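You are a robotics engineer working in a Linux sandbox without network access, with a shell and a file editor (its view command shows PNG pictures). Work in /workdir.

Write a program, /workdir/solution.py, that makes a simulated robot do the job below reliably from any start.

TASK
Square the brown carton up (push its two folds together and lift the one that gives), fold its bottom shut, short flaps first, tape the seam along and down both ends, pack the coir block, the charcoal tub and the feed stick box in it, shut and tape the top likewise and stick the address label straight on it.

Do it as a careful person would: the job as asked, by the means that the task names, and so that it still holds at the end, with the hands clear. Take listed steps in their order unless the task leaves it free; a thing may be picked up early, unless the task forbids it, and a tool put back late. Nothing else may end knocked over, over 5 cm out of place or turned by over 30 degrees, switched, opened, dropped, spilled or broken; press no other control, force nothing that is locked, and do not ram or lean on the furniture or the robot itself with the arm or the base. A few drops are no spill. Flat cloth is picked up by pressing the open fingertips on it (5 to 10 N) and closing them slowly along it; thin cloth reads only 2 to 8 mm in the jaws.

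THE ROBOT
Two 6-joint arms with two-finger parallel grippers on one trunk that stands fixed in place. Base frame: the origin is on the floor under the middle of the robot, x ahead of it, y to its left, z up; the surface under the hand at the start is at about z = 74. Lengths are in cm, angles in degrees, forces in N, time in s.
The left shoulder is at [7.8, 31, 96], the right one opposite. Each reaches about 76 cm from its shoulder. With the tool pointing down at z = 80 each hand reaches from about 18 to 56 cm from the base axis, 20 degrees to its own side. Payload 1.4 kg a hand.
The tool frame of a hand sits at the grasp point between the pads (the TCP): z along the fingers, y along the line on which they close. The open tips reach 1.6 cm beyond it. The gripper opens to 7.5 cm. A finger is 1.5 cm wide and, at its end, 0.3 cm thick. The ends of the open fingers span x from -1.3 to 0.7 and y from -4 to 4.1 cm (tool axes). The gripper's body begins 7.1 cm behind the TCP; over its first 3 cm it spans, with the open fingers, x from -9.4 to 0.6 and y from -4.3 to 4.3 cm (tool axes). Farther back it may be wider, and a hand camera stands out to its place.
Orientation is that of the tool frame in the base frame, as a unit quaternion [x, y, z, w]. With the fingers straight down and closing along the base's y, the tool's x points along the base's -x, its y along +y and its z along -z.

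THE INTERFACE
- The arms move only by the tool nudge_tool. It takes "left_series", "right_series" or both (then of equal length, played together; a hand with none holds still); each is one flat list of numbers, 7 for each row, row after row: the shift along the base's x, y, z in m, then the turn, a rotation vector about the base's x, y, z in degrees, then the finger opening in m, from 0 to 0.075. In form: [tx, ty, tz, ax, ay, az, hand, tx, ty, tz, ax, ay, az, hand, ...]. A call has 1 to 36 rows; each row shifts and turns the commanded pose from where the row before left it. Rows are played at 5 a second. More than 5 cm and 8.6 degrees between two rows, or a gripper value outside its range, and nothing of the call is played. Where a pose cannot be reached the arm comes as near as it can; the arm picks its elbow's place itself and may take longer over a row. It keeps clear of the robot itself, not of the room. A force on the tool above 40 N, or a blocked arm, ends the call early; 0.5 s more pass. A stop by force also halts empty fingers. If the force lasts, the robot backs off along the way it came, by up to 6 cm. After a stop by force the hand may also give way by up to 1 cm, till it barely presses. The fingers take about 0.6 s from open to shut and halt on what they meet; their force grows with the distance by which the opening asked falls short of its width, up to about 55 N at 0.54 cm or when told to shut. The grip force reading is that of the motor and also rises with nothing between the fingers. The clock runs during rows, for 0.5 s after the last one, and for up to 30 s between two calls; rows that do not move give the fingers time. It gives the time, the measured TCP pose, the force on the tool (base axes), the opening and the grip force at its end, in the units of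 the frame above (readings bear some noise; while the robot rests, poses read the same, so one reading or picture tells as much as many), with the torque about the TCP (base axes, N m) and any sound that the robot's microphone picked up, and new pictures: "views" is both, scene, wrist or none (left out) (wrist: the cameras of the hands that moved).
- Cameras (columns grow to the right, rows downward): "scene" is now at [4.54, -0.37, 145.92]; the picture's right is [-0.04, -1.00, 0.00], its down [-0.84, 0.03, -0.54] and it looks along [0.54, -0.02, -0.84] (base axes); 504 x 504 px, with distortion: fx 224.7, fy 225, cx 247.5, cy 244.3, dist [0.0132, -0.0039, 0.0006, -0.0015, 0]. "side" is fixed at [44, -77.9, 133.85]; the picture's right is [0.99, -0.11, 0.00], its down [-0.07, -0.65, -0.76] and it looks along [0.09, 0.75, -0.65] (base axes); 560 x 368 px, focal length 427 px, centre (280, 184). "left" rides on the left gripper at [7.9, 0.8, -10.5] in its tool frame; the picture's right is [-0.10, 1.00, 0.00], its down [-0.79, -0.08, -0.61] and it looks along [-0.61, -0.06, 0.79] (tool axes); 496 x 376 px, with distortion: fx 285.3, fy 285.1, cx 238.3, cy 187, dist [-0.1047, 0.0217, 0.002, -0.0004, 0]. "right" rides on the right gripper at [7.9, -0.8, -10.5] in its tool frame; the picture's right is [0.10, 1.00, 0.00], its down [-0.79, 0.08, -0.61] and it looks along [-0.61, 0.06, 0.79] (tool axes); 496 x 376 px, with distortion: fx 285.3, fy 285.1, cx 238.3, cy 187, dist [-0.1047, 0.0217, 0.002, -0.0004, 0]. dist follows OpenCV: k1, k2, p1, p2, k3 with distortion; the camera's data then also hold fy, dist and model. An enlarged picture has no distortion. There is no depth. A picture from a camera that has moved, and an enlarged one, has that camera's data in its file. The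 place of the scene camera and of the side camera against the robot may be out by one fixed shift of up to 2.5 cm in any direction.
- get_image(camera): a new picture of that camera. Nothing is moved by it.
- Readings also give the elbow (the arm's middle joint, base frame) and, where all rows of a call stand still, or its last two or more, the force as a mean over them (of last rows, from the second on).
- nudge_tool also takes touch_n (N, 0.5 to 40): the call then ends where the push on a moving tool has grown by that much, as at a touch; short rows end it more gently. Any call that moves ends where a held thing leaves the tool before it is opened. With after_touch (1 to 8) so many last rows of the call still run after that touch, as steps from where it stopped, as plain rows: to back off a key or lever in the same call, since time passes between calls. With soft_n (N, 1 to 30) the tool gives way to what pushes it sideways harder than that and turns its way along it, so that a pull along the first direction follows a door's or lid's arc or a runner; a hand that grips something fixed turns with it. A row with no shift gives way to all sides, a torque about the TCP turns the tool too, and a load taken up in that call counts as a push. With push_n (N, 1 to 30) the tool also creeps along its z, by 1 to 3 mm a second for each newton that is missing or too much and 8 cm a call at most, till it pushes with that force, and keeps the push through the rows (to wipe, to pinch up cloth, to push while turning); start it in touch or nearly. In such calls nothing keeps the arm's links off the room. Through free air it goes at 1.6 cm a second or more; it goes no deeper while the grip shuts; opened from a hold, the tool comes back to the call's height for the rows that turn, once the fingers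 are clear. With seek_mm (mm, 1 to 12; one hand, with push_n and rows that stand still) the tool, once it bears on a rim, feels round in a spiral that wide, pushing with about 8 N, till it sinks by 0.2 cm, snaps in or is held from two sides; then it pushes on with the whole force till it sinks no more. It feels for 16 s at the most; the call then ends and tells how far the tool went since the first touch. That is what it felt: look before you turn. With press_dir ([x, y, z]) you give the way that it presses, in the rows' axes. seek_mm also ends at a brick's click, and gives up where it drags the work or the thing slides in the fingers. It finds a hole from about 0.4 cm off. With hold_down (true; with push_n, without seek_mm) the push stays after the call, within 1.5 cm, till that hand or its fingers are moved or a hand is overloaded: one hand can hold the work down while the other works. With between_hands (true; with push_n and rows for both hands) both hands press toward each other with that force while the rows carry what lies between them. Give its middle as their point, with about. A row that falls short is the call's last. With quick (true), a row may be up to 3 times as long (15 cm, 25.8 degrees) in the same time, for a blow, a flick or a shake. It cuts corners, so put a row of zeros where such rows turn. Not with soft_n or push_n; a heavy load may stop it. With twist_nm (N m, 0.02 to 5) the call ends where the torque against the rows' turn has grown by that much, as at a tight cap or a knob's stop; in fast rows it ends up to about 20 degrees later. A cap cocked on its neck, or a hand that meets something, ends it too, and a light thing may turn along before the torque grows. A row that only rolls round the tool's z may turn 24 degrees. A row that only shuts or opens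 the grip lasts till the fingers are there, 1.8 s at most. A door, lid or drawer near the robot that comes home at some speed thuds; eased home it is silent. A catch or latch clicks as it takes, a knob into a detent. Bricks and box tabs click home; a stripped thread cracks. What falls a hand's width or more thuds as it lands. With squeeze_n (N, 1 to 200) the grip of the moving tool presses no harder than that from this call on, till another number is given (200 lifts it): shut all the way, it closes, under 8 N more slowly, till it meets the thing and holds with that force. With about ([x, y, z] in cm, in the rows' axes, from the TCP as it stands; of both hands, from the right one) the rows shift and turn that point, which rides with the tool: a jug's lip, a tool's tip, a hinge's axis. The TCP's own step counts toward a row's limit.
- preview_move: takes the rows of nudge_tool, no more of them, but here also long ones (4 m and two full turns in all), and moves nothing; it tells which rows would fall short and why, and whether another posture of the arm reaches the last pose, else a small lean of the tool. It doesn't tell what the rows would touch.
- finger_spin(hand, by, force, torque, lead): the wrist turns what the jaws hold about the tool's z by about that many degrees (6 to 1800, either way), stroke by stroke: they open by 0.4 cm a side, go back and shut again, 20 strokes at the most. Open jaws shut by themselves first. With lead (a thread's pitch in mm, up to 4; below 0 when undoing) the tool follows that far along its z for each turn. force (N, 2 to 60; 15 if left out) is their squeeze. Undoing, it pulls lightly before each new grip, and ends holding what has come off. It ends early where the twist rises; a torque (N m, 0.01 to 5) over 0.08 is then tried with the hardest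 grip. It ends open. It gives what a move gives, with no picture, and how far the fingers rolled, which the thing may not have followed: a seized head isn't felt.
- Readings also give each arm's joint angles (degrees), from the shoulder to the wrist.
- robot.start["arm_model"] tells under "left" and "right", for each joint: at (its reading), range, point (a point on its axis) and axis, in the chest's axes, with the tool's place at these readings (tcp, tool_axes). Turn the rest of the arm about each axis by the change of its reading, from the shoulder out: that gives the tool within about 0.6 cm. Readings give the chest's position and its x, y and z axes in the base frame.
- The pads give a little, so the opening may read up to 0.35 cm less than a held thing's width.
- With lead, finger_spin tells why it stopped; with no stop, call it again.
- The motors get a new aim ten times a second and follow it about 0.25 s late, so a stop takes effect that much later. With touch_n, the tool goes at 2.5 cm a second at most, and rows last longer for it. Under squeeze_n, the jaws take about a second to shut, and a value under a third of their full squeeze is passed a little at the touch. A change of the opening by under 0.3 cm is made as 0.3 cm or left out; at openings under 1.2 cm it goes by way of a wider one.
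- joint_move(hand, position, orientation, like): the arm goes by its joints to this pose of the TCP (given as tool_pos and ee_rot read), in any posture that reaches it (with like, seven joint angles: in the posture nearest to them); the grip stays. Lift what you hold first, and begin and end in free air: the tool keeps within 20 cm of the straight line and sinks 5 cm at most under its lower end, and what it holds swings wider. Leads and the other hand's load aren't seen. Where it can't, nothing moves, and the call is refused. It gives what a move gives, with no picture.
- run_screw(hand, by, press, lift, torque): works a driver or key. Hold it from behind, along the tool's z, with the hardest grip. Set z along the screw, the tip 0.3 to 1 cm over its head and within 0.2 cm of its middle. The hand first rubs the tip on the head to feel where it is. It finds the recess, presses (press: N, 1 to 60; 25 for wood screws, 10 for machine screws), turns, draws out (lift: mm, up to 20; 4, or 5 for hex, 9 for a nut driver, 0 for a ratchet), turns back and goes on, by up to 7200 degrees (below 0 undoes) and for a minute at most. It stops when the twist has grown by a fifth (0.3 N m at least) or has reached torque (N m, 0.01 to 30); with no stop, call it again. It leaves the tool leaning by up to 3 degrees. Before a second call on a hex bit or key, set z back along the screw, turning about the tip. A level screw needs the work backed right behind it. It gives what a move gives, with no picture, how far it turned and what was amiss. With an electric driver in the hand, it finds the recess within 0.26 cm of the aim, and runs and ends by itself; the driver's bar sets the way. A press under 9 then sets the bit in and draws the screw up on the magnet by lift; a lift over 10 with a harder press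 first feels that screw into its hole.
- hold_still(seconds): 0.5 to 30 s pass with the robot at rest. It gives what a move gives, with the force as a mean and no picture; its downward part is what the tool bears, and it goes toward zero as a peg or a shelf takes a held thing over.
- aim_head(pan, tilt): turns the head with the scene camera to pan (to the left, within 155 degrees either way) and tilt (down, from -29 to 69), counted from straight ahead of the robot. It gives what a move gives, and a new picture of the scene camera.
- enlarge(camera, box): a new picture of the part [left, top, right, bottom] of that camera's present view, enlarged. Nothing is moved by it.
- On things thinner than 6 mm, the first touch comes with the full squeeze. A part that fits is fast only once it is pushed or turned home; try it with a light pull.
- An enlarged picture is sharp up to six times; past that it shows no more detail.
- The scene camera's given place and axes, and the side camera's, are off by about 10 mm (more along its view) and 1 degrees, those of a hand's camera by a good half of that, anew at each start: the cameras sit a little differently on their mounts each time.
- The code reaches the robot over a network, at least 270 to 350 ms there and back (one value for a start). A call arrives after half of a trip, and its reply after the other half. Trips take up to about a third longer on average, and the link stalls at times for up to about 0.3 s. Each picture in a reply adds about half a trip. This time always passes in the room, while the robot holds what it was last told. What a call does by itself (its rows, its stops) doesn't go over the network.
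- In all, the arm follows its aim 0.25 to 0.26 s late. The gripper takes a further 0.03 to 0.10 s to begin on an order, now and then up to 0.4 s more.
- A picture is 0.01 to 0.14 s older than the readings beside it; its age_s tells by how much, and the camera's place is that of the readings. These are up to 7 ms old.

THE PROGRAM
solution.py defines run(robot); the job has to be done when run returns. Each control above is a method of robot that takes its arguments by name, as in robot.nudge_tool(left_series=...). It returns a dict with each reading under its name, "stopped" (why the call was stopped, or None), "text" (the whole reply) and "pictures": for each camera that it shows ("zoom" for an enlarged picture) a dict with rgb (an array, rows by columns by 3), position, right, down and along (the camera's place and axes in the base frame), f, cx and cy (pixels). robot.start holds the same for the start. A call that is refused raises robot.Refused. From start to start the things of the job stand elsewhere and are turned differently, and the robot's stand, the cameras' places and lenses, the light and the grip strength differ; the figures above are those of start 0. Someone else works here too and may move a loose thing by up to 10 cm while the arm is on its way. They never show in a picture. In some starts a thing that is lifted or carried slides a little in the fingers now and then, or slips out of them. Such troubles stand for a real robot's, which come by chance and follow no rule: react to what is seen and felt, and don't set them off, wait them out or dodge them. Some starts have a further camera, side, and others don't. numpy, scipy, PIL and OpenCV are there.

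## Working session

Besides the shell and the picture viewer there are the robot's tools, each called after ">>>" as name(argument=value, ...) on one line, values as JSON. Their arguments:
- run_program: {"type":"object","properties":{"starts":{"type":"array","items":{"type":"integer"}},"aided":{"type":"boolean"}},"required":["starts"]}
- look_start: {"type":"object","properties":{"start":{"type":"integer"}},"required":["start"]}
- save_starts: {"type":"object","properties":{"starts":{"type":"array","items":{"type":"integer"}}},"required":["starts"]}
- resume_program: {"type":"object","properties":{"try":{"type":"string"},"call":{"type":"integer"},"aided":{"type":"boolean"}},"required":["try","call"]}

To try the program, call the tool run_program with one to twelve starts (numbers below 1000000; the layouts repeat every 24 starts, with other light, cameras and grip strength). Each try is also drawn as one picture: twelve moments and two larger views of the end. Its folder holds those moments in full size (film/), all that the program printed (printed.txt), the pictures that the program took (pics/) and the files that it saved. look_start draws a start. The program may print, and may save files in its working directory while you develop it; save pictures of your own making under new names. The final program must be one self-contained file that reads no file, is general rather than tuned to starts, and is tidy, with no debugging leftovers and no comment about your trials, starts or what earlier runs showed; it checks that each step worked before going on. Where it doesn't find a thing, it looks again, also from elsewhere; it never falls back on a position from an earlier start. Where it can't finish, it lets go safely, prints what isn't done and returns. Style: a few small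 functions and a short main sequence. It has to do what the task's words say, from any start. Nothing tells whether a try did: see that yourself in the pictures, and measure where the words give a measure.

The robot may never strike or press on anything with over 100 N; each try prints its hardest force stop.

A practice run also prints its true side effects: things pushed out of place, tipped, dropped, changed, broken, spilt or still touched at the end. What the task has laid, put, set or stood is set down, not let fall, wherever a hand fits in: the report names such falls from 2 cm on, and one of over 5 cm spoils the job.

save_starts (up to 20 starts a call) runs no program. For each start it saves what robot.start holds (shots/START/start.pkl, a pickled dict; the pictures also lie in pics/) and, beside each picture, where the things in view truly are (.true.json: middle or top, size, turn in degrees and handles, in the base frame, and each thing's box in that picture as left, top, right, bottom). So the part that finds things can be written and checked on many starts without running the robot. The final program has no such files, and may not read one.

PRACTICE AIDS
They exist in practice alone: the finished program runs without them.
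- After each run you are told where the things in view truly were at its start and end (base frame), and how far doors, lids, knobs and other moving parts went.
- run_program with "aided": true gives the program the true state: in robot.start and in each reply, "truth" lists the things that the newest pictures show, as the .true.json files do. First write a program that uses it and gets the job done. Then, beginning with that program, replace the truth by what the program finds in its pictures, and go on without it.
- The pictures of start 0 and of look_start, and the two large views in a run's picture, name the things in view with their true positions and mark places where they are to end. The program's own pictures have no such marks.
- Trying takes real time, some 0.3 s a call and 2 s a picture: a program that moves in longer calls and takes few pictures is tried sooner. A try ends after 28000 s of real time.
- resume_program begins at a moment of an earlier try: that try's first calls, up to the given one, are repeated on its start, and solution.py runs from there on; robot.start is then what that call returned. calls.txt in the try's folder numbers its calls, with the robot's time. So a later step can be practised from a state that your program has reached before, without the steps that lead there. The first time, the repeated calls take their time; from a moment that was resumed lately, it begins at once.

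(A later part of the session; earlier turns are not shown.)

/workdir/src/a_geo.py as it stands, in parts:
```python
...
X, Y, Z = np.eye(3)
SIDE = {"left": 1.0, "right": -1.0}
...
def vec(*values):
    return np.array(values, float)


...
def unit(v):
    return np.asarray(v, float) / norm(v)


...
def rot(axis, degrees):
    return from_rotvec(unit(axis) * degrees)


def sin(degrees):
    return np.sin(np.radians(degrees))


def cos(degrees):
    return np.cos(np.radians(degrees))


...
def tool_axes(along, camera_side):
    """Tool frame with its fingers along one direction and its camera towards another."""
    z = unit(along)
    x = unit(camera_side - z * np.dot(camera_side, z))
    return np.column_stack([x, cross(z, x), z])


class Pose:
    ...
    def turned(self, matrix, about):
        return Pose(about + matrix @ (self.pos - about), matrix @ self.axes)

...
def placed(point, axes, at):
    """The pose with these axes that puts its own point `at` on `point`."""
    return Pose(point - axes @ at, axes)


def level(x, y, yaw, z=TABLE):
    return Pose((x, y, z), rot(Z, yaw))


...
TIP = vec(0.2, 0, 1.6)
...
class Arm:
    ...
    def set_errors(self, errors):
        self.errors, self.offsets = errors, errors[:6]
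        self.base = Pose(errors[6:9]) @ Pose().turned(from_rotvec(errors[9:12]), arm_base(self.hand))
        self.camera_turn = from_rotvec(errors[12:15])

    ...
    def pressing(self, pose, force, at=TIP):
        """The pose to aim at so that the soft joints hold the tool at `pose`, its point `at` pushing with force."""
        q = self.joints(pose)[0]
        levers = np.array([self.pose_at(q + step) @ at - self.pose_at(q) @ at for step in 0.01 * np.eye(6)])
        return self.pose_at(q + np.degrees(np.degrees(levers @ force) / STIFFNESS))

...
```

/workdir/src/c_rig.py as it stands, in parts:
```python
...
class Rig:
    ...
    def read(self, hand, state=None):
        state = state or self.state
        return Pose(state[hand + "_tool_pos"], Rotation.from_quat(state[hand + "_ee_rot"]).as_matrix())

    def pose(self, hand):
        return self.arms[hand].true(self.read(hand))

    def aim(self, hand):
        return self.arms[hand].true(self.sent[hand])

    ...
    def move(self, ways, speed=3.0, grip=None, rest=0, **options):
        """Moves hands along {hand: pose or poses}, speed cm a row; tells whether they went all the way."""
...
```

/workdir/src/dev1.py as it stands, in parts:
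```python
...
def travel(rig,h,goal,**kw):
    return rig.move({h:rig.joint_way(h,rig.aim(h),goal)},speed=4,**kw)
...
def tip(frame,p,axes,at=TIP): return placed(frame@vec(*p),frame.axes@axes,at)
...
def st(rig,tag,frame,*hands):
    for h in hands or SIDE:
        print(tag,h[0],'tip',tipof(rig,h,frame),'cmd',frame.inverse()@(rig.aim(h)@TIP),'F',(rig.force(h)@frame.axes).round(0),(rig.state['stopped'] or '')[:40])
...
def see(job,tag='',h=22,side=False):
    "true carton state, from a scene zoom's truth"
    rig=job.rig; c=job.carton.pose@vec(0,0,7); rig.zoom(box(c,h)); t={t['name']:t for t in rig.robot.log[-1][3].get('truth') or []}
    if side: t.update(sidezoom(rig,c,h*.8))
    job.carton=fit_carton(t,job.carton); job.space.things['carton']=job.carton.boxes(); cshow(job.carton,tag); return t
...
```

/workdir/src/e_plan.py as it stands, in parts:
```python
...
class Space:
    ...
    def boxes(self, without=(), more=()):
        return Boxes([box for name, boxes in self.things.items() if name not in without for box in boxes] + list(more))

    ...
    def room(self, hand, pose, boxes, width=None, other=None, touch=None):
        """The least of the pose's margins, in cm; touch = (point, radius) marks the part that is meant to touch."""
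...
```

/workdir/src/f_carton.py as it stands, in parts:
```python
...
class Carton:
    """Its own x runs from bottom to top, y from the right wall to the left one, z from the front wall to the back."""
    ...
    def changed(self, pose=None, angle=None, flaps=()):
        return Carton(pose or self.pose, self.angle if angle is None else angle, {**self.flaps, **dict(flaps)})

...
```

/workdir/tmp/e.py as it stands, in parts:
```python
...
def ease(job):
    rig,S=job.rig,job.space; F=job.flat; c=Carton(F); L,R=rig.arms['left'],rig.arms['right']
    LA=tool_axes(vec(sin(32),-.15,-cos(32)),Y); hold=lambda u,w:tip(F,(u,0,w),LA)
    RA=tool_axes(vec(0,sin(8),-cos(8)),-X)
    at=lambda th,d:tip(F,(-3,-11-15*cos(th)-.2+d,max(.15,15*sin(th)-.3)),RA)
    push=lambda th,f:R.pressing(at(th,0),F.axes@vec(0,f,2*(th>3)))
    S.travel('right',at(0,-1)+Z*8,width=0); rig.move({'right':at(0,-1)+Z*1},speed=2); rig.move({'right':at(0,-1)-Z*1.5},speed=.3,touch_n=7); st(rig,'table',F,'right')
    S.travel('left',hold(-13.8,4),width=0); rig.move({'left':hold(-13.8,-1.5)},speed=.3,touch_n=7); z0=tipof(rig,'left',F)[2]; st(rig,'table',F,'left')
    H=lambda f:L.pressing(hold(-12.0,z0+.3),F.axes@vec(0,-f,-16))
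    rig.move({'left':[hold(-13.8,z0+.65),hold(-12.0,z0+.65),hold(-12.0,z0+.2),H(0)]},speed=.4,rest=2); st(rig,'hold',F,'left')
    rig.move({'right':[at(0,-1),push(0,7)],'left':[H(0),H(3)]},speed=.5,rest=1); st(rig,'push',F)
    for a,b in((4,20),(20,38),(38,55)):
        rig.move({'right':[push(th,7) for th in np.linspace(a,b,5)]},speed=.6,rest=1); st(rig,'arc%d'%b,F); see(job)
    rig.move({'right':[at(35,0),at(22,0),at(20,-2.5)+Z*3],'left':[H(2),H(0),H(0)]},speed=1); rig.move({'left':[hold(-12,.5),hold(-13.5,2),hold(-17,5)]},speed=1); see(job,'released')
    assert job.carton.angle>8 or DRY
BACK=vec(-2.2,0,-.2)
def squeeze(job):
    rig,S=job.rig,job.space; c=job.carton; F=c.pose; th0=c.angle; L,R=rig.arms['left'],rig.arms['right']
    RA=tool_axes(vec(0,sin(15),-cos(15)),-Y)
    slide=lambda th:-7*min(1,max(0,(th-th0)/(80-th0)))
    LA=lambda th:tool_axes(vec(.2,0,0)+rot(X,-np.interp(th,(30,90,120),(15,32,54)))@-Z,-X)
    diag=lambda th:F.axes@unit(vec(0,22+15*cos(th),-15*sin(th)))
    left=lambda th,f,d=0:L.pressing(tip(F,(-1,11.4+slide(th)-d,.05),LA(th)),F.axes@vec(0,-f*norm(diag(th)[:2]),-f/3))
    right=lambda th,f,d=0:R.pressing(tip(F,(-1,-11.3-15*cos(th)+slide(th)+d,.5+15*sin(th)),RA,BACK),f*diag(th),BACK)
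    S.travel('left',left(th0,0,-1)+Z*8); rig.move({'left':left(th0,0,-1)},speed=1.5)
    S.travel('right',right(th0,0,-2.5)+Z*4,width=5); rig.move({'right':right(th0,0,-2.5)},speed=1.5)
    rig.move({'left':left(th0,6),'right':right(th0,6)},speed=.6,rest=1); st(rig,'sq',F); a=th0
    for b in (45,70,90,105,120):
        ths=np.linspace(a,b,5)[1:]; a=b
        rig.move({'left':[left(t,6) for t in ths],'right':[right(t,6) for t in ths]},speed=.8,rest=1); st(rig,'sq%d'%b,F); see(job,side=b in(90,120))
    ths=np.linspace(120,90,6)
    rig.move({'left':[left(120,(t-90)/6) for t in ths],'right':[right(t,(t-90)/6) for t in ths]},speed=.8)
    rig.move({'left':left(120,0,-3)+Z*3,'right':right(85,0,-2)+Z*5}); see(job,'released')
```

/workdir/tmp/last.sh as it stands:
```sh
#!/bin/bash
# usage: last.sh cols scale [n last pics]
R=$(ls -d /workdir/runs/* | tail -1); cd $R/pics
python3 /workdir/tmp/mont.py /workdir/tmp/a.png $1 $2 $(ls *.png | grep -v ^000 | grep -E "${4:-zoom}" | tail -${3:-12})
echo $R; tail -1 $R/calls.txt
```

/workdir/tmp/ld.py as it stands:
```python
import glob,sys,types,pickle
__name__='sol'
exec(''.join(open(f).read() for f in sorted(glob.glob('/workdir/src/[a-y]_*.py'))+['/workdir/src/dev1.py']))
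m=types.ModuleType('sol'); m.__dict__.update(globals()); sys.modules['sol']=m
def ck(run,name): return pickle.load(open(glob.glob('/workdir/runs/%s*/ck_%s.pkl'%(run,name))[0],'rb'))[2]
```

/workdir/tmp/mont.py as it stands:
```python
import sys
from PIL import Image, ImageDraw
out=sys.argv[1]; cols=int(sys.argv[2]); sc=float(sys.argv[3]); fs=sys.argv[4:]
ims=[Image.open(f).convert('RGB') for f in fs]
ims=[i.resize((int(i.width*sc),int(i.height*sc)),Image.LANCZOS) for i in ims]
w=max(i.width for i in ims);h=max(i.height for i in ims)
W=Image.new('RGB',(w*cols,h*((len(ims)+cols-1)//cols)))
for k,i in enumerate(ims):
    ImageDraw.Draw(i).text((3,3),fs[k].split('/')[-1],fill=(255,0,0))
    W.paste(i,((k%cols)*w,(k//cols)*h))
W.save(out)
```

```bash
cd /workdir && head -25 runs/031_start0/printed.txt; tmp/last.sh 4 .7 12 'zoom'
```

```text
table r tip [ -2.95 -27.29   0.1 ] cmd [ -2.95 -27.29   0.1 ] F [-0. -0.  2.] stopped in row 7 (right hand): the force
table l tip [-13.79   0.12   0.11] cmd [-13.79   0.12   0.11] F [ 1. -2.  1.] stopped in row 16 (left hand): the force
hold l tip [-12.31   0.14  -0.14] cmd [-14.55   1.76  -2.66] F [-5. -1. 21.] 
push l tip [-12.28   0.03  -0.06] cmd [-14.54   0.33  -2.42] F [-4.  1. 20.] 
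push r tip [ -3.1  -25.91   0.12] cmd [ -3.43 -23.98   0.39] F [ 2. -9.  3.] 
arc20 l tip [-12.25   0.05  -0.07] cmd [-14.54   0.33  -2.42] F [-3.  1. 19.] 
arc20 r tip [ -2.78 -25.01   4.83] cmd [ -3.41 -23.05   5.24] F [ 1. -6. -2.] 
    carton [ 45.58 -13.57  74.07] u [ 1.   -0.06  0.  ] v [ 0.06  1.   -0.  ] ang 20.1  err 0.07
arc38 l tip [-12.25   0.05  -0.07] cmd [-14.54   0.33  -2.42] F [-4.  2. 20.] 
arc38 r tip [ -2.78 -22.72   8.96] cmd [ -3.33 -20.82   9.36] F [ 1. -7.  2.] 
    carton [ 45.58 -13.57  74.1 ] u [ 1.   -0.06  0.  ] v [ 0.06  1.   -0.  ] ang 38.3  err 0.06
arc55 l tip [-12.25   0.05  -0.07] cmd [-14.54   0.33  -2.42] F [-2.  2. 20.] 
arc55 r tip [ -2.8  -19.39  12.08] cmd [ -3.23 -17.65  12.43] F [ 3. -5.  4.] 
    carton [ 45.58 -13.56  74.07] u [ 1.   -0.06  0.  ] v [ 0.06  1.   -0.  ] ang 56.1  err 0.06
   released carton [ 45.61 -13.57  74.12] u [ 1.   -0.06  0.  ] v [0.06 1.   0.  ] ang 19.5  err 0.07
-- ease done, call 54, t 155
sq l tip [-1.17 10.71  0.3 ] cmd [-0.99  9.37  0.54] F [-2.  7.  2.] 
sq r tip [ -1.19 -26.89   2.91] cmd [ -1.35 -25.56   3.06] F [ 1. -6.  1.] 
sq45 l tip [-1.26  8.73  0.05] cmd [-1.07  6.6   0.57] F [4. 6. 7.] 
sq45 r tip [ -1.14 -25.77   8.35] cmd [ -1.35 -25.08   8.58] F [-0. -1. -1.] 
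    carton [ 45.41 -15.77  74.08] u [ 1.   -0.05 -0.  ] v [0.05 1.   0.  ] ang 41.7  err 0.09
sq70 l tip [-1.47  8.43 -0.15] cmd [-1.19  4.05  0.56] F [ 0. 19. 22.] 
sq70 r tip [ -1.24 -23.36  11.7 ] cmd [ -1.3  -22.66  12.01] F [ 2. -3. -0.] 
    carton [ 45.36 -15.84  74.7 ] u [ 1.   -0.05  0.  ] v [ 0.05  1.   -0.05] ang 51.3  err 0.09
  !! call 64 ['stops so far: 1, the hardest at 42 N', 'stopped in row 3 (left hand): the force on the tool passed its limit at 42 N (the readings are from after the stop); the commanded pose is now the measured one'] [[36.0, 58.2, 0.0, 71.2, 31.3, 80.7, 33.8], [-9.9, 26.2, 0.0, 93.8, 61.5, 76.9, -99.0]]
/workdir/runs/031_start0
74 192.4 s enlarge
```

View /workdir/tmp/a.png

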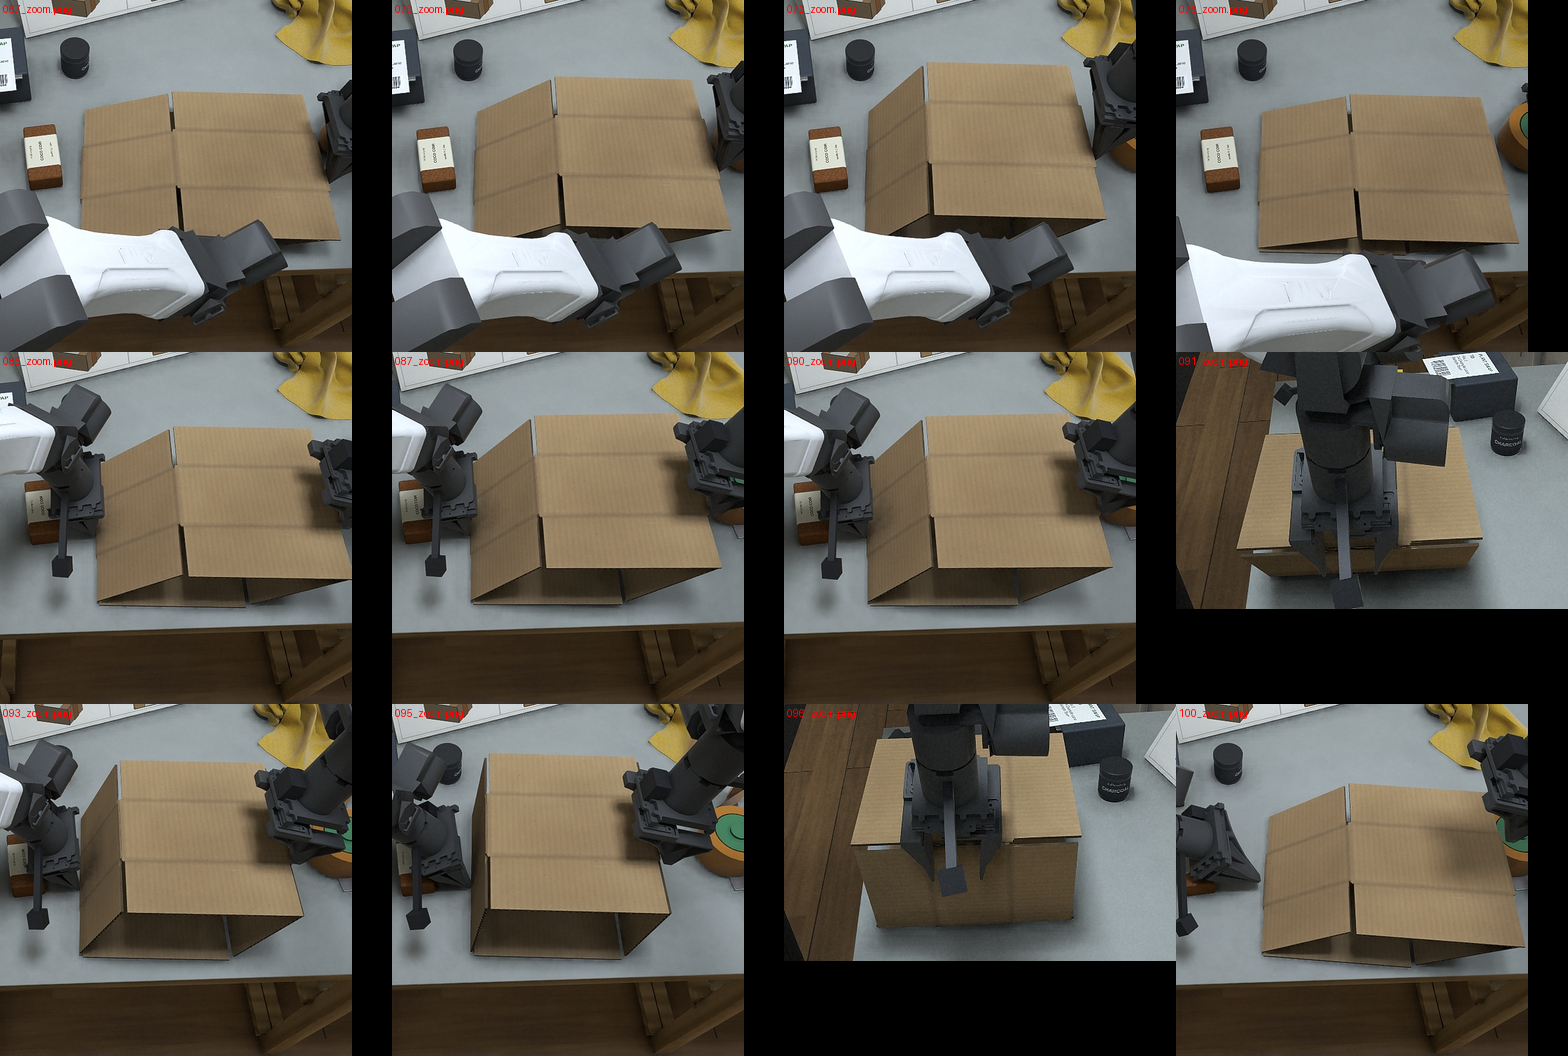

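```bash
cd /workdir
python3 - <<'E'
s=open('/workdir/tmp/e.py').read()
s=s[:s.index('def squeeze')]+'''
def bend(job,top,shift=0,hold=0,f0=4):
    rig,S=job.rig,job.space; c=job.carton; F=c.pose; th0=c.angle; L,R=rig.arms['left'],rig.arms['right']
    RA=tool_axes(vec(0,sin(15),-cos(15)),-Y)
    slide=lambda th:-shift*min(1,max(0,(th-th0)/(90-th0)))
    LA=lambda th:tool_axes(vec(.25,0,0)+rot(X,-np.interp(th,(30,90,110),(15,38,48)))@-Z,-X)
    diag=lambda th:F.axes@unit(vec(0,22+15*cos(th),-15*sin(th)))
    left=lambda th,f,d=0:L.pressing(tip(F,(-1,11.4+slide(th)-d,.45),LA(th)),F.axes@vec(0,-f,0))
    right=lambda th,f,d=0:R.pressing(tip(F,(-1,-11.3-15*cos(th)+slide(th)+d,.5+15*sin(th)),RA,BACK),f*diag(th),BACK)
    S.travel('left',left(th0,0,-1)+Z*8); rig.move({'left':left(th0,0,-1)},speed=1.5)
    S.travel('right',right(th0,0,-2.5)+Z*4,width=5); rig.move({'right':right(th0,0,-2.5)},speed=1.5)
    ths=np.arange(th0,min(top,105)+1,4)
    rig.move({'left':[left(t,f0) for t in ths],'right':[right(t,f0) for t in ths]},speed=.8,rest=1); st(rig,'sq',F); see(job,'held')
    if hold: rig.robot.hold_still(seconds=hold); see(job,'held')
    t=ths[-1]
    if top>105:
        on=lambda th,r=12.5:tip(F,(-1,-11-shift-r*cos(th)-.3*sin(th),.3+r*sin(th)-.3*cos(th)),RA)
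        rig.move({'right':[on(108),on(114)],'left':[left(t,0,-1),left(t,0,-3)+Z*.5]},speed=.8)
        rig.move({'left':[left(t,0,-7)+Z*5,left(t,0,-15)+Z*18]}); see(job,'left off')
        rig.move({'right':[on(a) for a in np.linspace(114,top,10)]},speed=1,rest=2); st(rig,'top',F,'right'); see(job,'top')
        rig.move({'right':[on(a) for a in np.linspace(top,60,16)]},speed=1.2); rig.move({'right':rig.aim('right')+Z*8})
    else:
        ths=np.arange(t,40,-4); back=lambda a:Y@F.axes.T*(slide(t)-slide(a))
        rig.move({'left':[left(t,2) for a in ths],'right':[right(a,0,-.5)+back(a) for a in ths]},speed=1)
        rig.move({'left':left(t,0,-2)+Z*6,'right':rig.aim('right')+vec(0,-2,6)})
    see(job,'released')
def hold90(job): bend(job,92,3,30)
def over140(job): bend(job,140,3)
def over172(job): bend(job,165,7)
'''
open('/workdir/tmp/e.py','w').write(s)
E
./m hold90,over140,over172 031 ease
```

```text
-- hold90 done, call 66, t 180
-- over140 done, call 81, t 204
-- over172 done, call 96, t 230
resume 031_start0 call 54
```

>>> resume_program(try="031_start0", call=54, aided=true)

```text
start 0: the program ran to its end; ended at 287 s after 41 calls; force stops 1, the hardest at 40 N; side effects: none; picture: runs/032_start0/film.png
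truly, at the start (base frame, cm): coir block middle [48.6, 3.6, 75.8], turned 7.0 degrees; brown carton inside top [40.8, -13.5, 81.8], turned -93.0 degrees; charcoal tub middle [68.4, -2.0, 76.8], turned -6.0 degrees; feed stick box middle [50.8, 15.9, 75.5], turned -97.0 degrees; address label middle [62.9, 12.0, 81.5], turned -83.0 degrees; brown carton back bottom flap middle [35.5, -28.2, 75.1], turned to 0.0 degrees (shut 90.0, open 0.0); brown carton front bottom flap middle [36.3, -13.2, 74.2], turned to 0.0 degrees (shut 90.0, open 0.0); brown carton right bottom flap middle [35.7, -31.7, 74.4], turned to -0.0 degrees (shut 90.0, open 0.0); brown carton left bottom flap middle [36.9, -9.7, 74.8], turned to 0.0 degrees (shut 90.0, open 0.0); brown carton back wall middle [44.4, -28.7, 75.1], turned to 178.0 degrees (shut 90.0, open 0.0); brown carton right wall middle [44.1, -32.2, 74.4], turned to 2.0 degrees (shut 90.0, open 0.0); brown carton left wall middle [45.4, -10.2, 74.8], turned to 2.0 degrees (shut 90.0, open 0.0); brown carton back top flap middle [53.2, -29.2, 75.1], turned to 0.0 degrees (shut 90.0, open 0.0); brown carton front top flap middle [54.1, -14.2, 74.2], turned to 0.0 degrees (shut 90.0, open 0.0); brown carton left top flap middle [53.9, -10.7, 74.8], turned to 0.0 degrees (shut 90.0, open 0.0); green tape gun middle [46.9, -49.0, 76.9], turned 5.0 degrees
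truly, at the end (base frame, cm): brown carton middle [45.8, -8.1, 74.2], turned -93.0 degrees; coir block middle [49.1, 7.7, 75.8], turned -3.0 degrees; brown carton inside top [41.4, -7.8, 81.8], turned -93.0 degrees; charcoal tub middle [68.4, -2.0, 76.8], turned -6.0 degrees; feed stick box middle [50.8, 15.9, 75.5], turned -97.0 degrees; address label middle [62.9, 12.0, 81.5], turned -83.0 degrees; brown carton left wall middle [46.4, 1.9, 81.8], turned to 80.5 degrees (shut 90.0, open 0.0); brown carton left bottom flap middle [37.9, 2.3, 81.8], turned to 0.1 degrees (shut 90.0, open 0.0); brown carton left top flap middle [54.8, 1.3, 81.8], turned to 1.3 degrees (shut 90.0, open 0.0); brown carton right wall middle [45.1, -20.5, 81.7], turned to 80.5 degrees (shut 90.0, open 0.0); brown carton back wall middle [45.7, -10.5, 89.3], turned to 99.5 degrees (shut 90.0, open 0.0); brown carton right bottom flap middle [36.7, -20.0, 81.7], turned to -0.0 degrees (shut 90.0, open 0.0); brown carton right top flap middle [53.6, -20.9, 81.7], turned to -0.0 degrees (shut 90.0, open 0.0); brown carton back bottom flap middle [36.8, -10.0, 89.3], turned to 0.0 degrees (shut 90.0, open 0.0); green tape gun middle [46.9, -49.0, 76.9], turned 5.0 degrees; brown carton back top flap middle [54.6, -11.0, 89.4], turned to -1.0 degrees (shut 90.0, open 0.0)
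truly, parts that move: brown carton back bottom flap turns from 90 (shut) to 0 (open) degrees: 0 at the start, 0 to 0 on the way, 0 at the end; brown carton front bottom flap turns from 90 (shut) to 0 (open) degrees: 0 at the start, -0.1 to 0.1 on the way, 0.1 at the end; brown carton right bottom flap turns from 90 (shut) to 0 (open) degrees: -0 at the start, -0 to -0 on the way, -0 at the end; brown carton left bottom flap turns from 90 (shut) to 0 (open) degrees: 0 at the start, 0 to 0.1 on the way, 0.1 at the end; brown carton back wall turns from 90 (shut) to 0 (open) degrees: 178 at the start, 48 to 178 on the way, 99.5 at the end; brown carton right wall turns from 90 (shut) to 0 (open) degrees: 2 at the start, 2 to 132 on the way, 80.5 at the end; brown carton left wall turns from 90 (shut) to 0 (open) degrees: 2 at the start, 2 to 132 on the way, 80.5 at the end; brown carton back top flap turns from 90 (shut) to 0 (open) degrees: 0 at the start, -1 to 0 on the way, -1 at the end
sq l tip [-0.51  9.39  0.44] cmd [-1.09  7.33  1.15] F [ 2. 14. 13.] 
sq r tip [ -0.94 -17.64  13.81] cmd [ -1.11 -14.91  12.98] F [ 3. -9. 22.] 
   held carton [ 45.88 -15.19  74.09] u [ 1.   -0.07  0.  ] v [ 0.07  1.   -0.  ] ang 72.7  err 0.09
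   held carton [ 45.88 -15.45  74.07] u [ 1.   -0.07 -0.  ] v [ 0.07  1.   -0.  ] ang 73.9  err 0.08
   released carton [ 45.4  -16.68  74.07] u [ 1.   -0.04  0.  ] v [ 0.04  1.   -0.  ] ang 30.5  err 0.08
-- hold90 done, call 66, t 220
sq l tip [-1.26  7.91  0.57] cmd [-1.13  7.42  1.18] F [ 1.  0. -0.] 
sq r tip [ -1.18 -12.52  12.54] cmd [ -1.13 -12.09  12.61] F [-0. -2.  1.] 
   held carton [ 45.16 -20.08  74.25] u [ 1.   -0.03 -0.01] v [0.03 1.   0.01] ang 105.0  err 0.08
   left off carton [ 45.43 -18.37  74.06] u [ 1.   -0.04  0.  ] v [0.04 1.   0.  ] ang 110.7  err 0.07
top r tip [-1.09 -4.8   8.6 ] cmd [-1.   -4.62  8.56] F [-0. -1.  1.] 
   top carton [ 45.66 -13.73  74.06] u [ 1.   -0.05 -0.  ] v [ 0.05  1.   -0.  ] ang 116.0  err 0.08
   released carton [ 45.73 -11.04  74.07] u [ 1.   -0.04  0.  ] v [0.04 1.   0.  ] ang 64.3  err 0.09
-- over140 done, call 81, t 253
  !! call 86 ['stops so far: 1, the hardest at 40 N', 'stopped in row 21 (left hand): the force on the tool passed its limit at 40 N (the readings are from after the stop); the commanded pose is now the measured one'] [[31.1, 52.7, 0.0, 91.6, 2.5, 67.3, 39.6], [0.3, 24.7, 0.0, 93.4, 60.4, 78.1, -88.9]]
sq l tip [-0.73  6.02  0.22] cmd [-0.73  6.02  0.22] F [ 1. -1. -0.] stopped in row 21 (left hand): the force
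sq r tip [ -0.92 -19.4   13.43] cmd [ -0.92 -19.4   13.43] F [ 1. -0.  1.] stopped in row 21 (left hand): the force
   held carton [ 45.4  -17.1   74.06] u [ 1.   -0.03  0.  ] v [0.03 1.   0.  ] ang 88.3  err 0.08
   left off carton [ 45.42 -16.39  74.07] u [ 1.   -0.03 -0.  ] v [ 0.03  1.   -0.  ] ang 110.0  err 0.08
top r tip [-0.93 -5.99  4.39] cmd [-1.   -6.    3.83] F [-1. -2.  7.] 
   top carton [45.93 -9.04 74.1 ] u [ 1.   -0.06 -0.  ] v [0.06 1.   0.  ] ang 132.0 bt=-1 err 0.07
   released carton [45.82 -8.05 74.06] u [ 1.   -0.05 -0.  ] v [0.05 1.   0.  ] ang 80.5 bt=-1 lt=1 err 0.08
-- over172 done, call 95, t 286
```

```bash
cd /workdir
python3 - <<'E'
s=open('/workdir/tmp/e.py').read()
s=s.replace("for a,b in((4,20),(20,38),(38,55)):","for a,b in((4,30),(30,60),(60,85)):").replace("[push(th,7) for th in np.linspace(a,b,5)]","[push(th,np.interp(th,(20,60),(7,3))) for th in np.linspace(a,b,7)]").replace("[at(35,0),at(22,0),at(20,-2.5)+Z*3],'left':[H(2),H(0),H(0)]","[at(70,0),at(55,0),at(36,0),at(36,-2.5)+Z*3],'left':[H(2),H(0),H(0),H(0)]").replace("max(.15,15*sin(th)-.3)","max(.15,15*sin(th)-.3-th/70)")
s=s[:s.index('def bend')]+'''
def bend(job,top,shift):
    rig,S=job.rig,job.space; c=job.carton; F=c.pose; th0=c.angle; L,R=rig.arms['left'],rig.arms['right']
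    RA=tool_axes(vec(0,sin(40),-cos(40)),-X); UP=TIP+vec(0,1.5,0)*np.sign(RA[1,1])
    slide=lambda th:-shift*min(1,max(0,(th-th0)/(95-th0)))
    LA=lambda th:tool_axes(vec(.3,0,0)+rot(X,-np.interp(th,(40,90,110),(20,40,50)))@-Z,-X)
    left=lambda th,f,d=0:L.pressing(tip(F,(-1,11.1+.3/sin(th)-.9/np.tan(np.radians(th))+slide(th)-d,1.3),LA(th)),F.axes@vec(0,-f,0))
    over=lambda th:np.interp(th,(35,50,70,90,110),(4,3.3,2.5,2,1.5))
    height=lambda th:.7+15*sin(th)
    right=lambda th,f,d=0,z=None:R.pressing(tip(F,(-1,-11-15*cos(th)+over(th)+slide(th)+d,z or height(th)),RA,UP),F.axes@vec(0,f,0))
    S.travel('left',left(th0,0,-1)+Z*8,width=0); rig.move({'left':left(th0,0,-1)},speed=1.5)
    S.travel('right',right(th0,0,-6)+Z*2,width=3); rig.move({'right':[right(th0,0,-5)+Z*.6,right(th0,0,-1)+Z*.3]},speed=1.5); st(rig,'at',F); see(job,'at',side=True)
    ths=np.linspace(th0,108,16)
    rig.move({'left':[left(t,2) for t in ths],'right':[right(t,2,0,height(min(t,90))) for t in ths]},speed=.8,rest=1); st(rig,'sq',F); see(job,'108',side=True)
    rig.move({'right':[right(111,1),right(116,0),right(116,0)],'left':[left(110,0),left(110,0,-2),left(110,0,-5)+Z*2]},speed=.8)
    rig.move({'left':left(110,0,-13)+Z*16}); see(job,'left off')
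    rig.move({'right':[right(a,0) for a in np.linspace(116,top,6)]},speed=.8,rest=2); st(rig,'top',F,'right'); see(job,'top')
    rig.move({'right':[right(a,0) for a in np.linspace(top,95,8)]+[right(95,0,-3)+Z*4]},speed=1.2)
    see(job,'released')
def square(job): bend(job,142,8)
'''
open('/workdir/tmp/e.py','w').write(s)
E
./m ease,square 028 setup
```

```text
-- ease done, call 54, t 145
-- square done, call 71, t 173
resume 028_start0 call 38
```

>>> resume_program(try="028_start0", call=38, aided=true)

```text
start 0: the program ran to its end; ended at 195 s after 32 calls; force stops 0; side effects: none; picture: runs/033_start0/film.png
truly, at the start (base frame, cm): coir block middle [48.6, 3.6, 75.8], turned 7.0 degrees; brown carton inside top [40.8, -13.5, 81.8], turned -93.0 degrees; charcoal tub middle [68.4, -2.0, 76.8], turned -6.0 degrees; feed stick box middle [50.8, 15.9, 75.5], turned -97.0 degrees; address label middle [62.9, 12.0, 81.5], turned -83.0 degrees; brown carton back bottom flap middle [35.5, -28.2, 75.1], turned to 0.0 degrees (shut 90.0, open 0.0); brown carton front bottom flap middle [36.3, -13.2, 74.2], turned to 0.0 degrees (shut 90.0, open 0.0); brown carton right bottom flap middle [35.7, -31.7, 74.4], turned to -0.0 degrees (shut 90.0, open 0.0); brown carton left bottom flap middle [36.9, -9.7, 74.8], turned to 0.0 degrees (shut 90.0, open 0.0); brown carton back wall middle [44.4, -28.7, 75.1], turned to 178.0 degrees (shut 90.0, open 0.0); brown carton right wall middle [44.1, -32.2, 74.4], turned to 2.0 degrees (shut 90.0, open 0.0); brown carton left wall middle [45.4, -10.2, 74.8], turned to 2.0 degrees (shut 90.0, open 0.0); brown carton back top flap middle [53.2, -29.2, 75.1], turned to 0.0 degrees (shut 90.0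, open 0.0); brown carton front top flap middle [54.1, -14.2, 74.2], turned to 0.0 degrees (shut 90.0, open 0.0); brown carton left top flap middle [53.9, -10.7, 74.8], turned to 0.0 degrees (shut 90.0, open 0.0); green tape gun middle [46.9, -49.0, 76.9], turned 5.0 degrees
truly, at the end (base frame, cm): brown carton middle [45.2, -19.2, 74.2], turned -95.0 degrees; coir block middle [48.8, 4.1, 75.8], turned 3.0 degrees; brown carton inside top [40.8, -18.8, 81.8], turned -95.0 degrees; charcoal tub middle [68.4, -2.0, 76.8], turned -6.0 degrees; feed stick box middle [50.8, 15.9, 75.5], turned -97.0 degrees; address label middle [62.9, 12.0, 81.5], turned -83.0 degrees; brown carton right wall middle [44.2, -30.9, 81.8], turned to 85.8 degrees (shut 90.0, open 0.0); brown carton back wall middle [45.1, -20.2, 89.5], turned to 94.2 degrees (shut 90.0, open 0.0); brown carton right bottom flap middle [35.8, -30.1, 81.8], turned to -0.0 degrees (shut 90.0, open 0.0); brown carton right top flap middle [52.7, -31.6, 81.8], turned to -0.0 degrees (shut 90.0, open 0.0); brown carton left wall middle [46.1, -8.6, 81.9], turned to 85.8 degrees (shut 90.0, open 0.0); brown carton back bottom flap middle [36.3, -19.5, 89.5], turned to 0.0 degrees (shut 90.0, open 0.0); brown carton back top flap middle [54.0, -21.0, 89.5], turned to 0.0 degrees (shut 90.0, open 0.0); brown carton left bottom flap middle [37.7, -7.9, 81.9], turned to 0.1 degrees (shut 90.0, open 0.0); brown carton left top flap middle [54.6, -9.3, 81.9], turned to 0.0 degrees (shut 90.0, open 0.0); green tape gun middle [46.9, -49.0, 76.9], turned 5.0 degrees
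truly, parts that move: brown carton back bottom flap turns from 90 (shut) to 0 (open) degrees: 0 at the start, 0 to 0 on the way, 0 at the end; brown carton front bottom flap turns from 90 (shut) to 0 (open) degrees: 0 at the start, -0.1 to 0 on the way, 0 at the end; brown carton right bottom flap turns from 90 (shut) to 0 (open) degrees: -0 at the start, -0 to -0 on the way, -0 at the end; brown carton left bottom flap turns from 90 (shut) to 0 (open) degrees: 0 at the start, 0 to 0.1 on the way, 0.1 at the end; brown carton back wall turns from 90 (shut) to 0 (open) degrees: 178 at the start, 45 to 178 on the way, 94.2 at the end; brown carton right wall turns from 90 (shut) to 0 (open) degrees: 2 at the start, 2 to 135 on the way, 85.8 at the end; brown carton left wall turns from 90 (shut) to 0 (open) degrees: 2 at the start, 2 to 135 on the way, 85.8 at the end; brown carton back top flap turns from 90 (shut) to 0 (open) degrees: 0 at the start, 0 to 0 on the way, 0 at the end
table r tip [ -2.92 -27.23   0.14] cmd [ -2.92 -27.23   0.14] F [ 3. -1.  2.] stopped in row 7 (right hand): the force
table l tip [-13.75   0.08   0.08] cmd [-13.75   0.08   0.08] F [-1.  0.  1.] stopped in row 17 (left hand): the force
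hold l tip [-12.31   0.18  -0.15] cmd [-14.55   1.76  -2.68] F [-5.  1. 22.] 
push l tip [-12.29   0.08  -0.07] cmd [-14.54   0.33  -2.44] F [-4.  1. 20.] 
push r tip [ -3.16 -25.96   0.09] cmd [ -3.43 -23.98   0.39] F [-2. -9.  5.] 
arc30 l tip [-12.25   0.1   -0.07] cmd [-14.54   0.33  -2.44] F [-3.  1. 20.] 
arc30 r tip [ -2.77 -24.18   6.66] cmd [ -3.32 -22.28   7.14] F [-0. -7. -0.] 
    carton [ 45.5  -13.58  74.09] u [ 1.   -0.05 -0.  ] v [0.05 1.   0.  ] ang 28.0  err 0.05
arc60 l tip [-12.25   0.1   -0.07] cmd [-14.54   0.33  -2.44] F [-3.  0. 20.] 
arc60 r tip [ -2.74 -19.72  11.83] cmd [ -3.11 -17.74  12.1 ] F [ 1. -7.  5.] 
    carton [ 45.5  -13.56  74.08] u [ 1.   -0.05  0.  ] v [ 0.05  1.   -0.  ] ang 54.6  err 0.06
arc85 l tip [-12.25   0.1   -0.07] cmd [-14.54   0.33  -2.44] F [-3.  1. 20.] 
arc85 r tip [ -3.06 -12.29  13.62] cmd [ -3.02 -11.55  13.71] F [-2. -3.  1.] 
    carton [ 45.5  -13.54  74.07] u [ 1.   -0.05  0.  ] v [0.05 1.   0.  ] ang 86.0  err 0.07
   released carton [ 45.56 -13.55  74.1 ] u [ 1.   -0.05  0.  ] v [0.05 1.   0.  ] ang 31.6  err 0.07
-- ease done, call 54, t 158
at l tip [-0.99 11.04  1.39] cmd [-1.   11.21  1.3 ] F [-0. -0.  1.] 
at r tip [ -1.25 -22.19   7.64] cmd [ -1.   -21.92   7.9 ] F [ 4. -2. -1.] 
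   at carton [ 45.56 -13.51  74.1 ] u [ 1.   -0.06  0.  ] v [0.06 1.   0.  ] ang 31.0  err 0.07
sq l tip [-1.23  3.65  0.99] cmd [-1.1   3.25  1.66] F [-1.  1.  1.] 
sq r tip [ -1.08 -13.8   14.71] cmd [ -1.06 -13.5   14.97] F [ 3. -3. -0.] 
   108 carton [ 45.2  -21.59  74.38] u [ 1.   -0.05  0.  ] v [ 0.05  1.   -0.03] ang 106.0  err 0.06
   left off carton [ 45.2  -21.2   74.08] u [ 1.   -0.05  0.  ] v [ 0.05  1.   -0.  ] ang 114.4  err 0.07
top r tip [-1.4  -6.52 10.21] cmd [-1.   -6.83  8.97] F [ 3. -5. 13.] 
   top carton [ 45.12 -19.14  74.06] u [ 1.   -0.09  0.  ] v [ 0.09  1.   -0.  ] ang 135.0  err 0.06
   released carton [ 45.23 -19.16  74.08] u [ 1.   -0.09 -0.  ] v [0.09 1.   0.  ] ang 85.8  err 0.08
-- square done, call 70, t 194
```

```bash
cd /workdir
cat > tmp/t.py <<'E'
exec(open('/workdir/tmp/ld.py').read())
job=ck('033','square'); rig=job.rig; S=job.space
for a in rig.arms.values(): a.set_errors(np.zeros(15))
S.things={'table':S.things['table']}
MID=vec(0,0,7.8)
def at(c,phi,lift=1):
    R=rot(c.pose.axes[:,1],phi); p=c.pose.turned(R,c.pose@MID); h=12.7*abs(sin(phi))+7.8*abs(cos(phi))
    return c.changed(pose=p+Z*(h-7.8+lift*(0<phi<90)))
for x,y in((38,-12),(38,-24),(45,-12),(45,-20),(50,-28),(53,-20)):
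  for yaw in(-15,0,15):
    c=Carton(level(x,y,yaw),90); cs=[at(c,p) for p in(0,30,60,90)]; B=[S.boxes(more=k.boxes()) for k in cs]; out=[]
    for h in SIDE:
        s=SIDE[h]; best=(-9,)
        for beta in(-35,-20,0,20,35,50):
            for psi in range(0,360,15):
                side=vec(cos(psi),0,sin(psi)); ax=tool_axes(-s*Y*cos(beta)+side*sin(beta),side) if 1 else 0
                ax=tool_axes(-s*Y*cos(beta)-side*sin(beta),-side*cos(beta)+s*Y*sin(beta))
                g=placed(vec(0,s*11.3,7.8),ax,TIP)
                r=min(S.room(h,k.pose@g,b,7,touch=(k.pose@(g@TIP),5)) for k,b in zip(cs,B))
                best=max(best,(round(r,1),beta,psi))
        out.append(best)
    print(x,y,yaw,[tuple(map(float,o)) for o in out])
E
python3 tmp/t.py
```

```text
38 -12 -15 [(2.2, 20.0, 150.0), (1.2, -35.0, 315.0)]
38 -12 0 [(2.2, 20.0, 135.0), (1.3, -35.0, 345.0)]
38 -12 15 [(2.2, 20.0, 105.0), (-1.0, -35.0, 345.0)]
38 -24 -15 [(2.2, 20.0, 150.0), (1.3, -35.0, 345.0)]
38 -24 0 [(2.2, 20.0, 135.0), (-1.1, -35.0, 345.0)]
38 -24 15 [(2.2, 20.0, 120.0), (-5.3, -35.0, 345.0)]
45 -12 -15 [(1.9, -20.0, 0.0), (1.4, 20.0, 150.0)]
45 -12 0 [(2.2, 20.0, 135.0), (1.3, -35.0, 345.0)]
45 -12 15 [(2.2, 20.0, 120.0), (-1.8, -35.0, 0.0)]
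45 -20 -15 [(1.8, -35.0, 0.0), (1.3, -35.0, 345.0)]
45 -20 0 [(2.2, 20.0, 150.0), (-1.1, 50.0, 165.0)]
45 -20 15 [(2.2, 20.0, 135.0), (-4.4, 50.0, 180.0)]
50 -28 -15 [(0.7, 0.0, 180.0), (-0.9, -35.0, 0.0)]
50 -28 0 [(2.3, 0.0, 165.0), (-3.7, 50.0, 180.0)]
50 -28 15 [(2.2, 20.0, 165.0), (-8.2, 50.0, 180.0)]
53 -20 -15 [(0.9, 0.0, 180.0), (1.3, -35.0, 345.0)]
53 -20 0 [(2.3, 0.0, 165.0), (-2.9, 35.0, 180.0)]
53 -20 15 [(2.2, 20.0, 150.0), (-4.6, 50.0, 180.0)]
```

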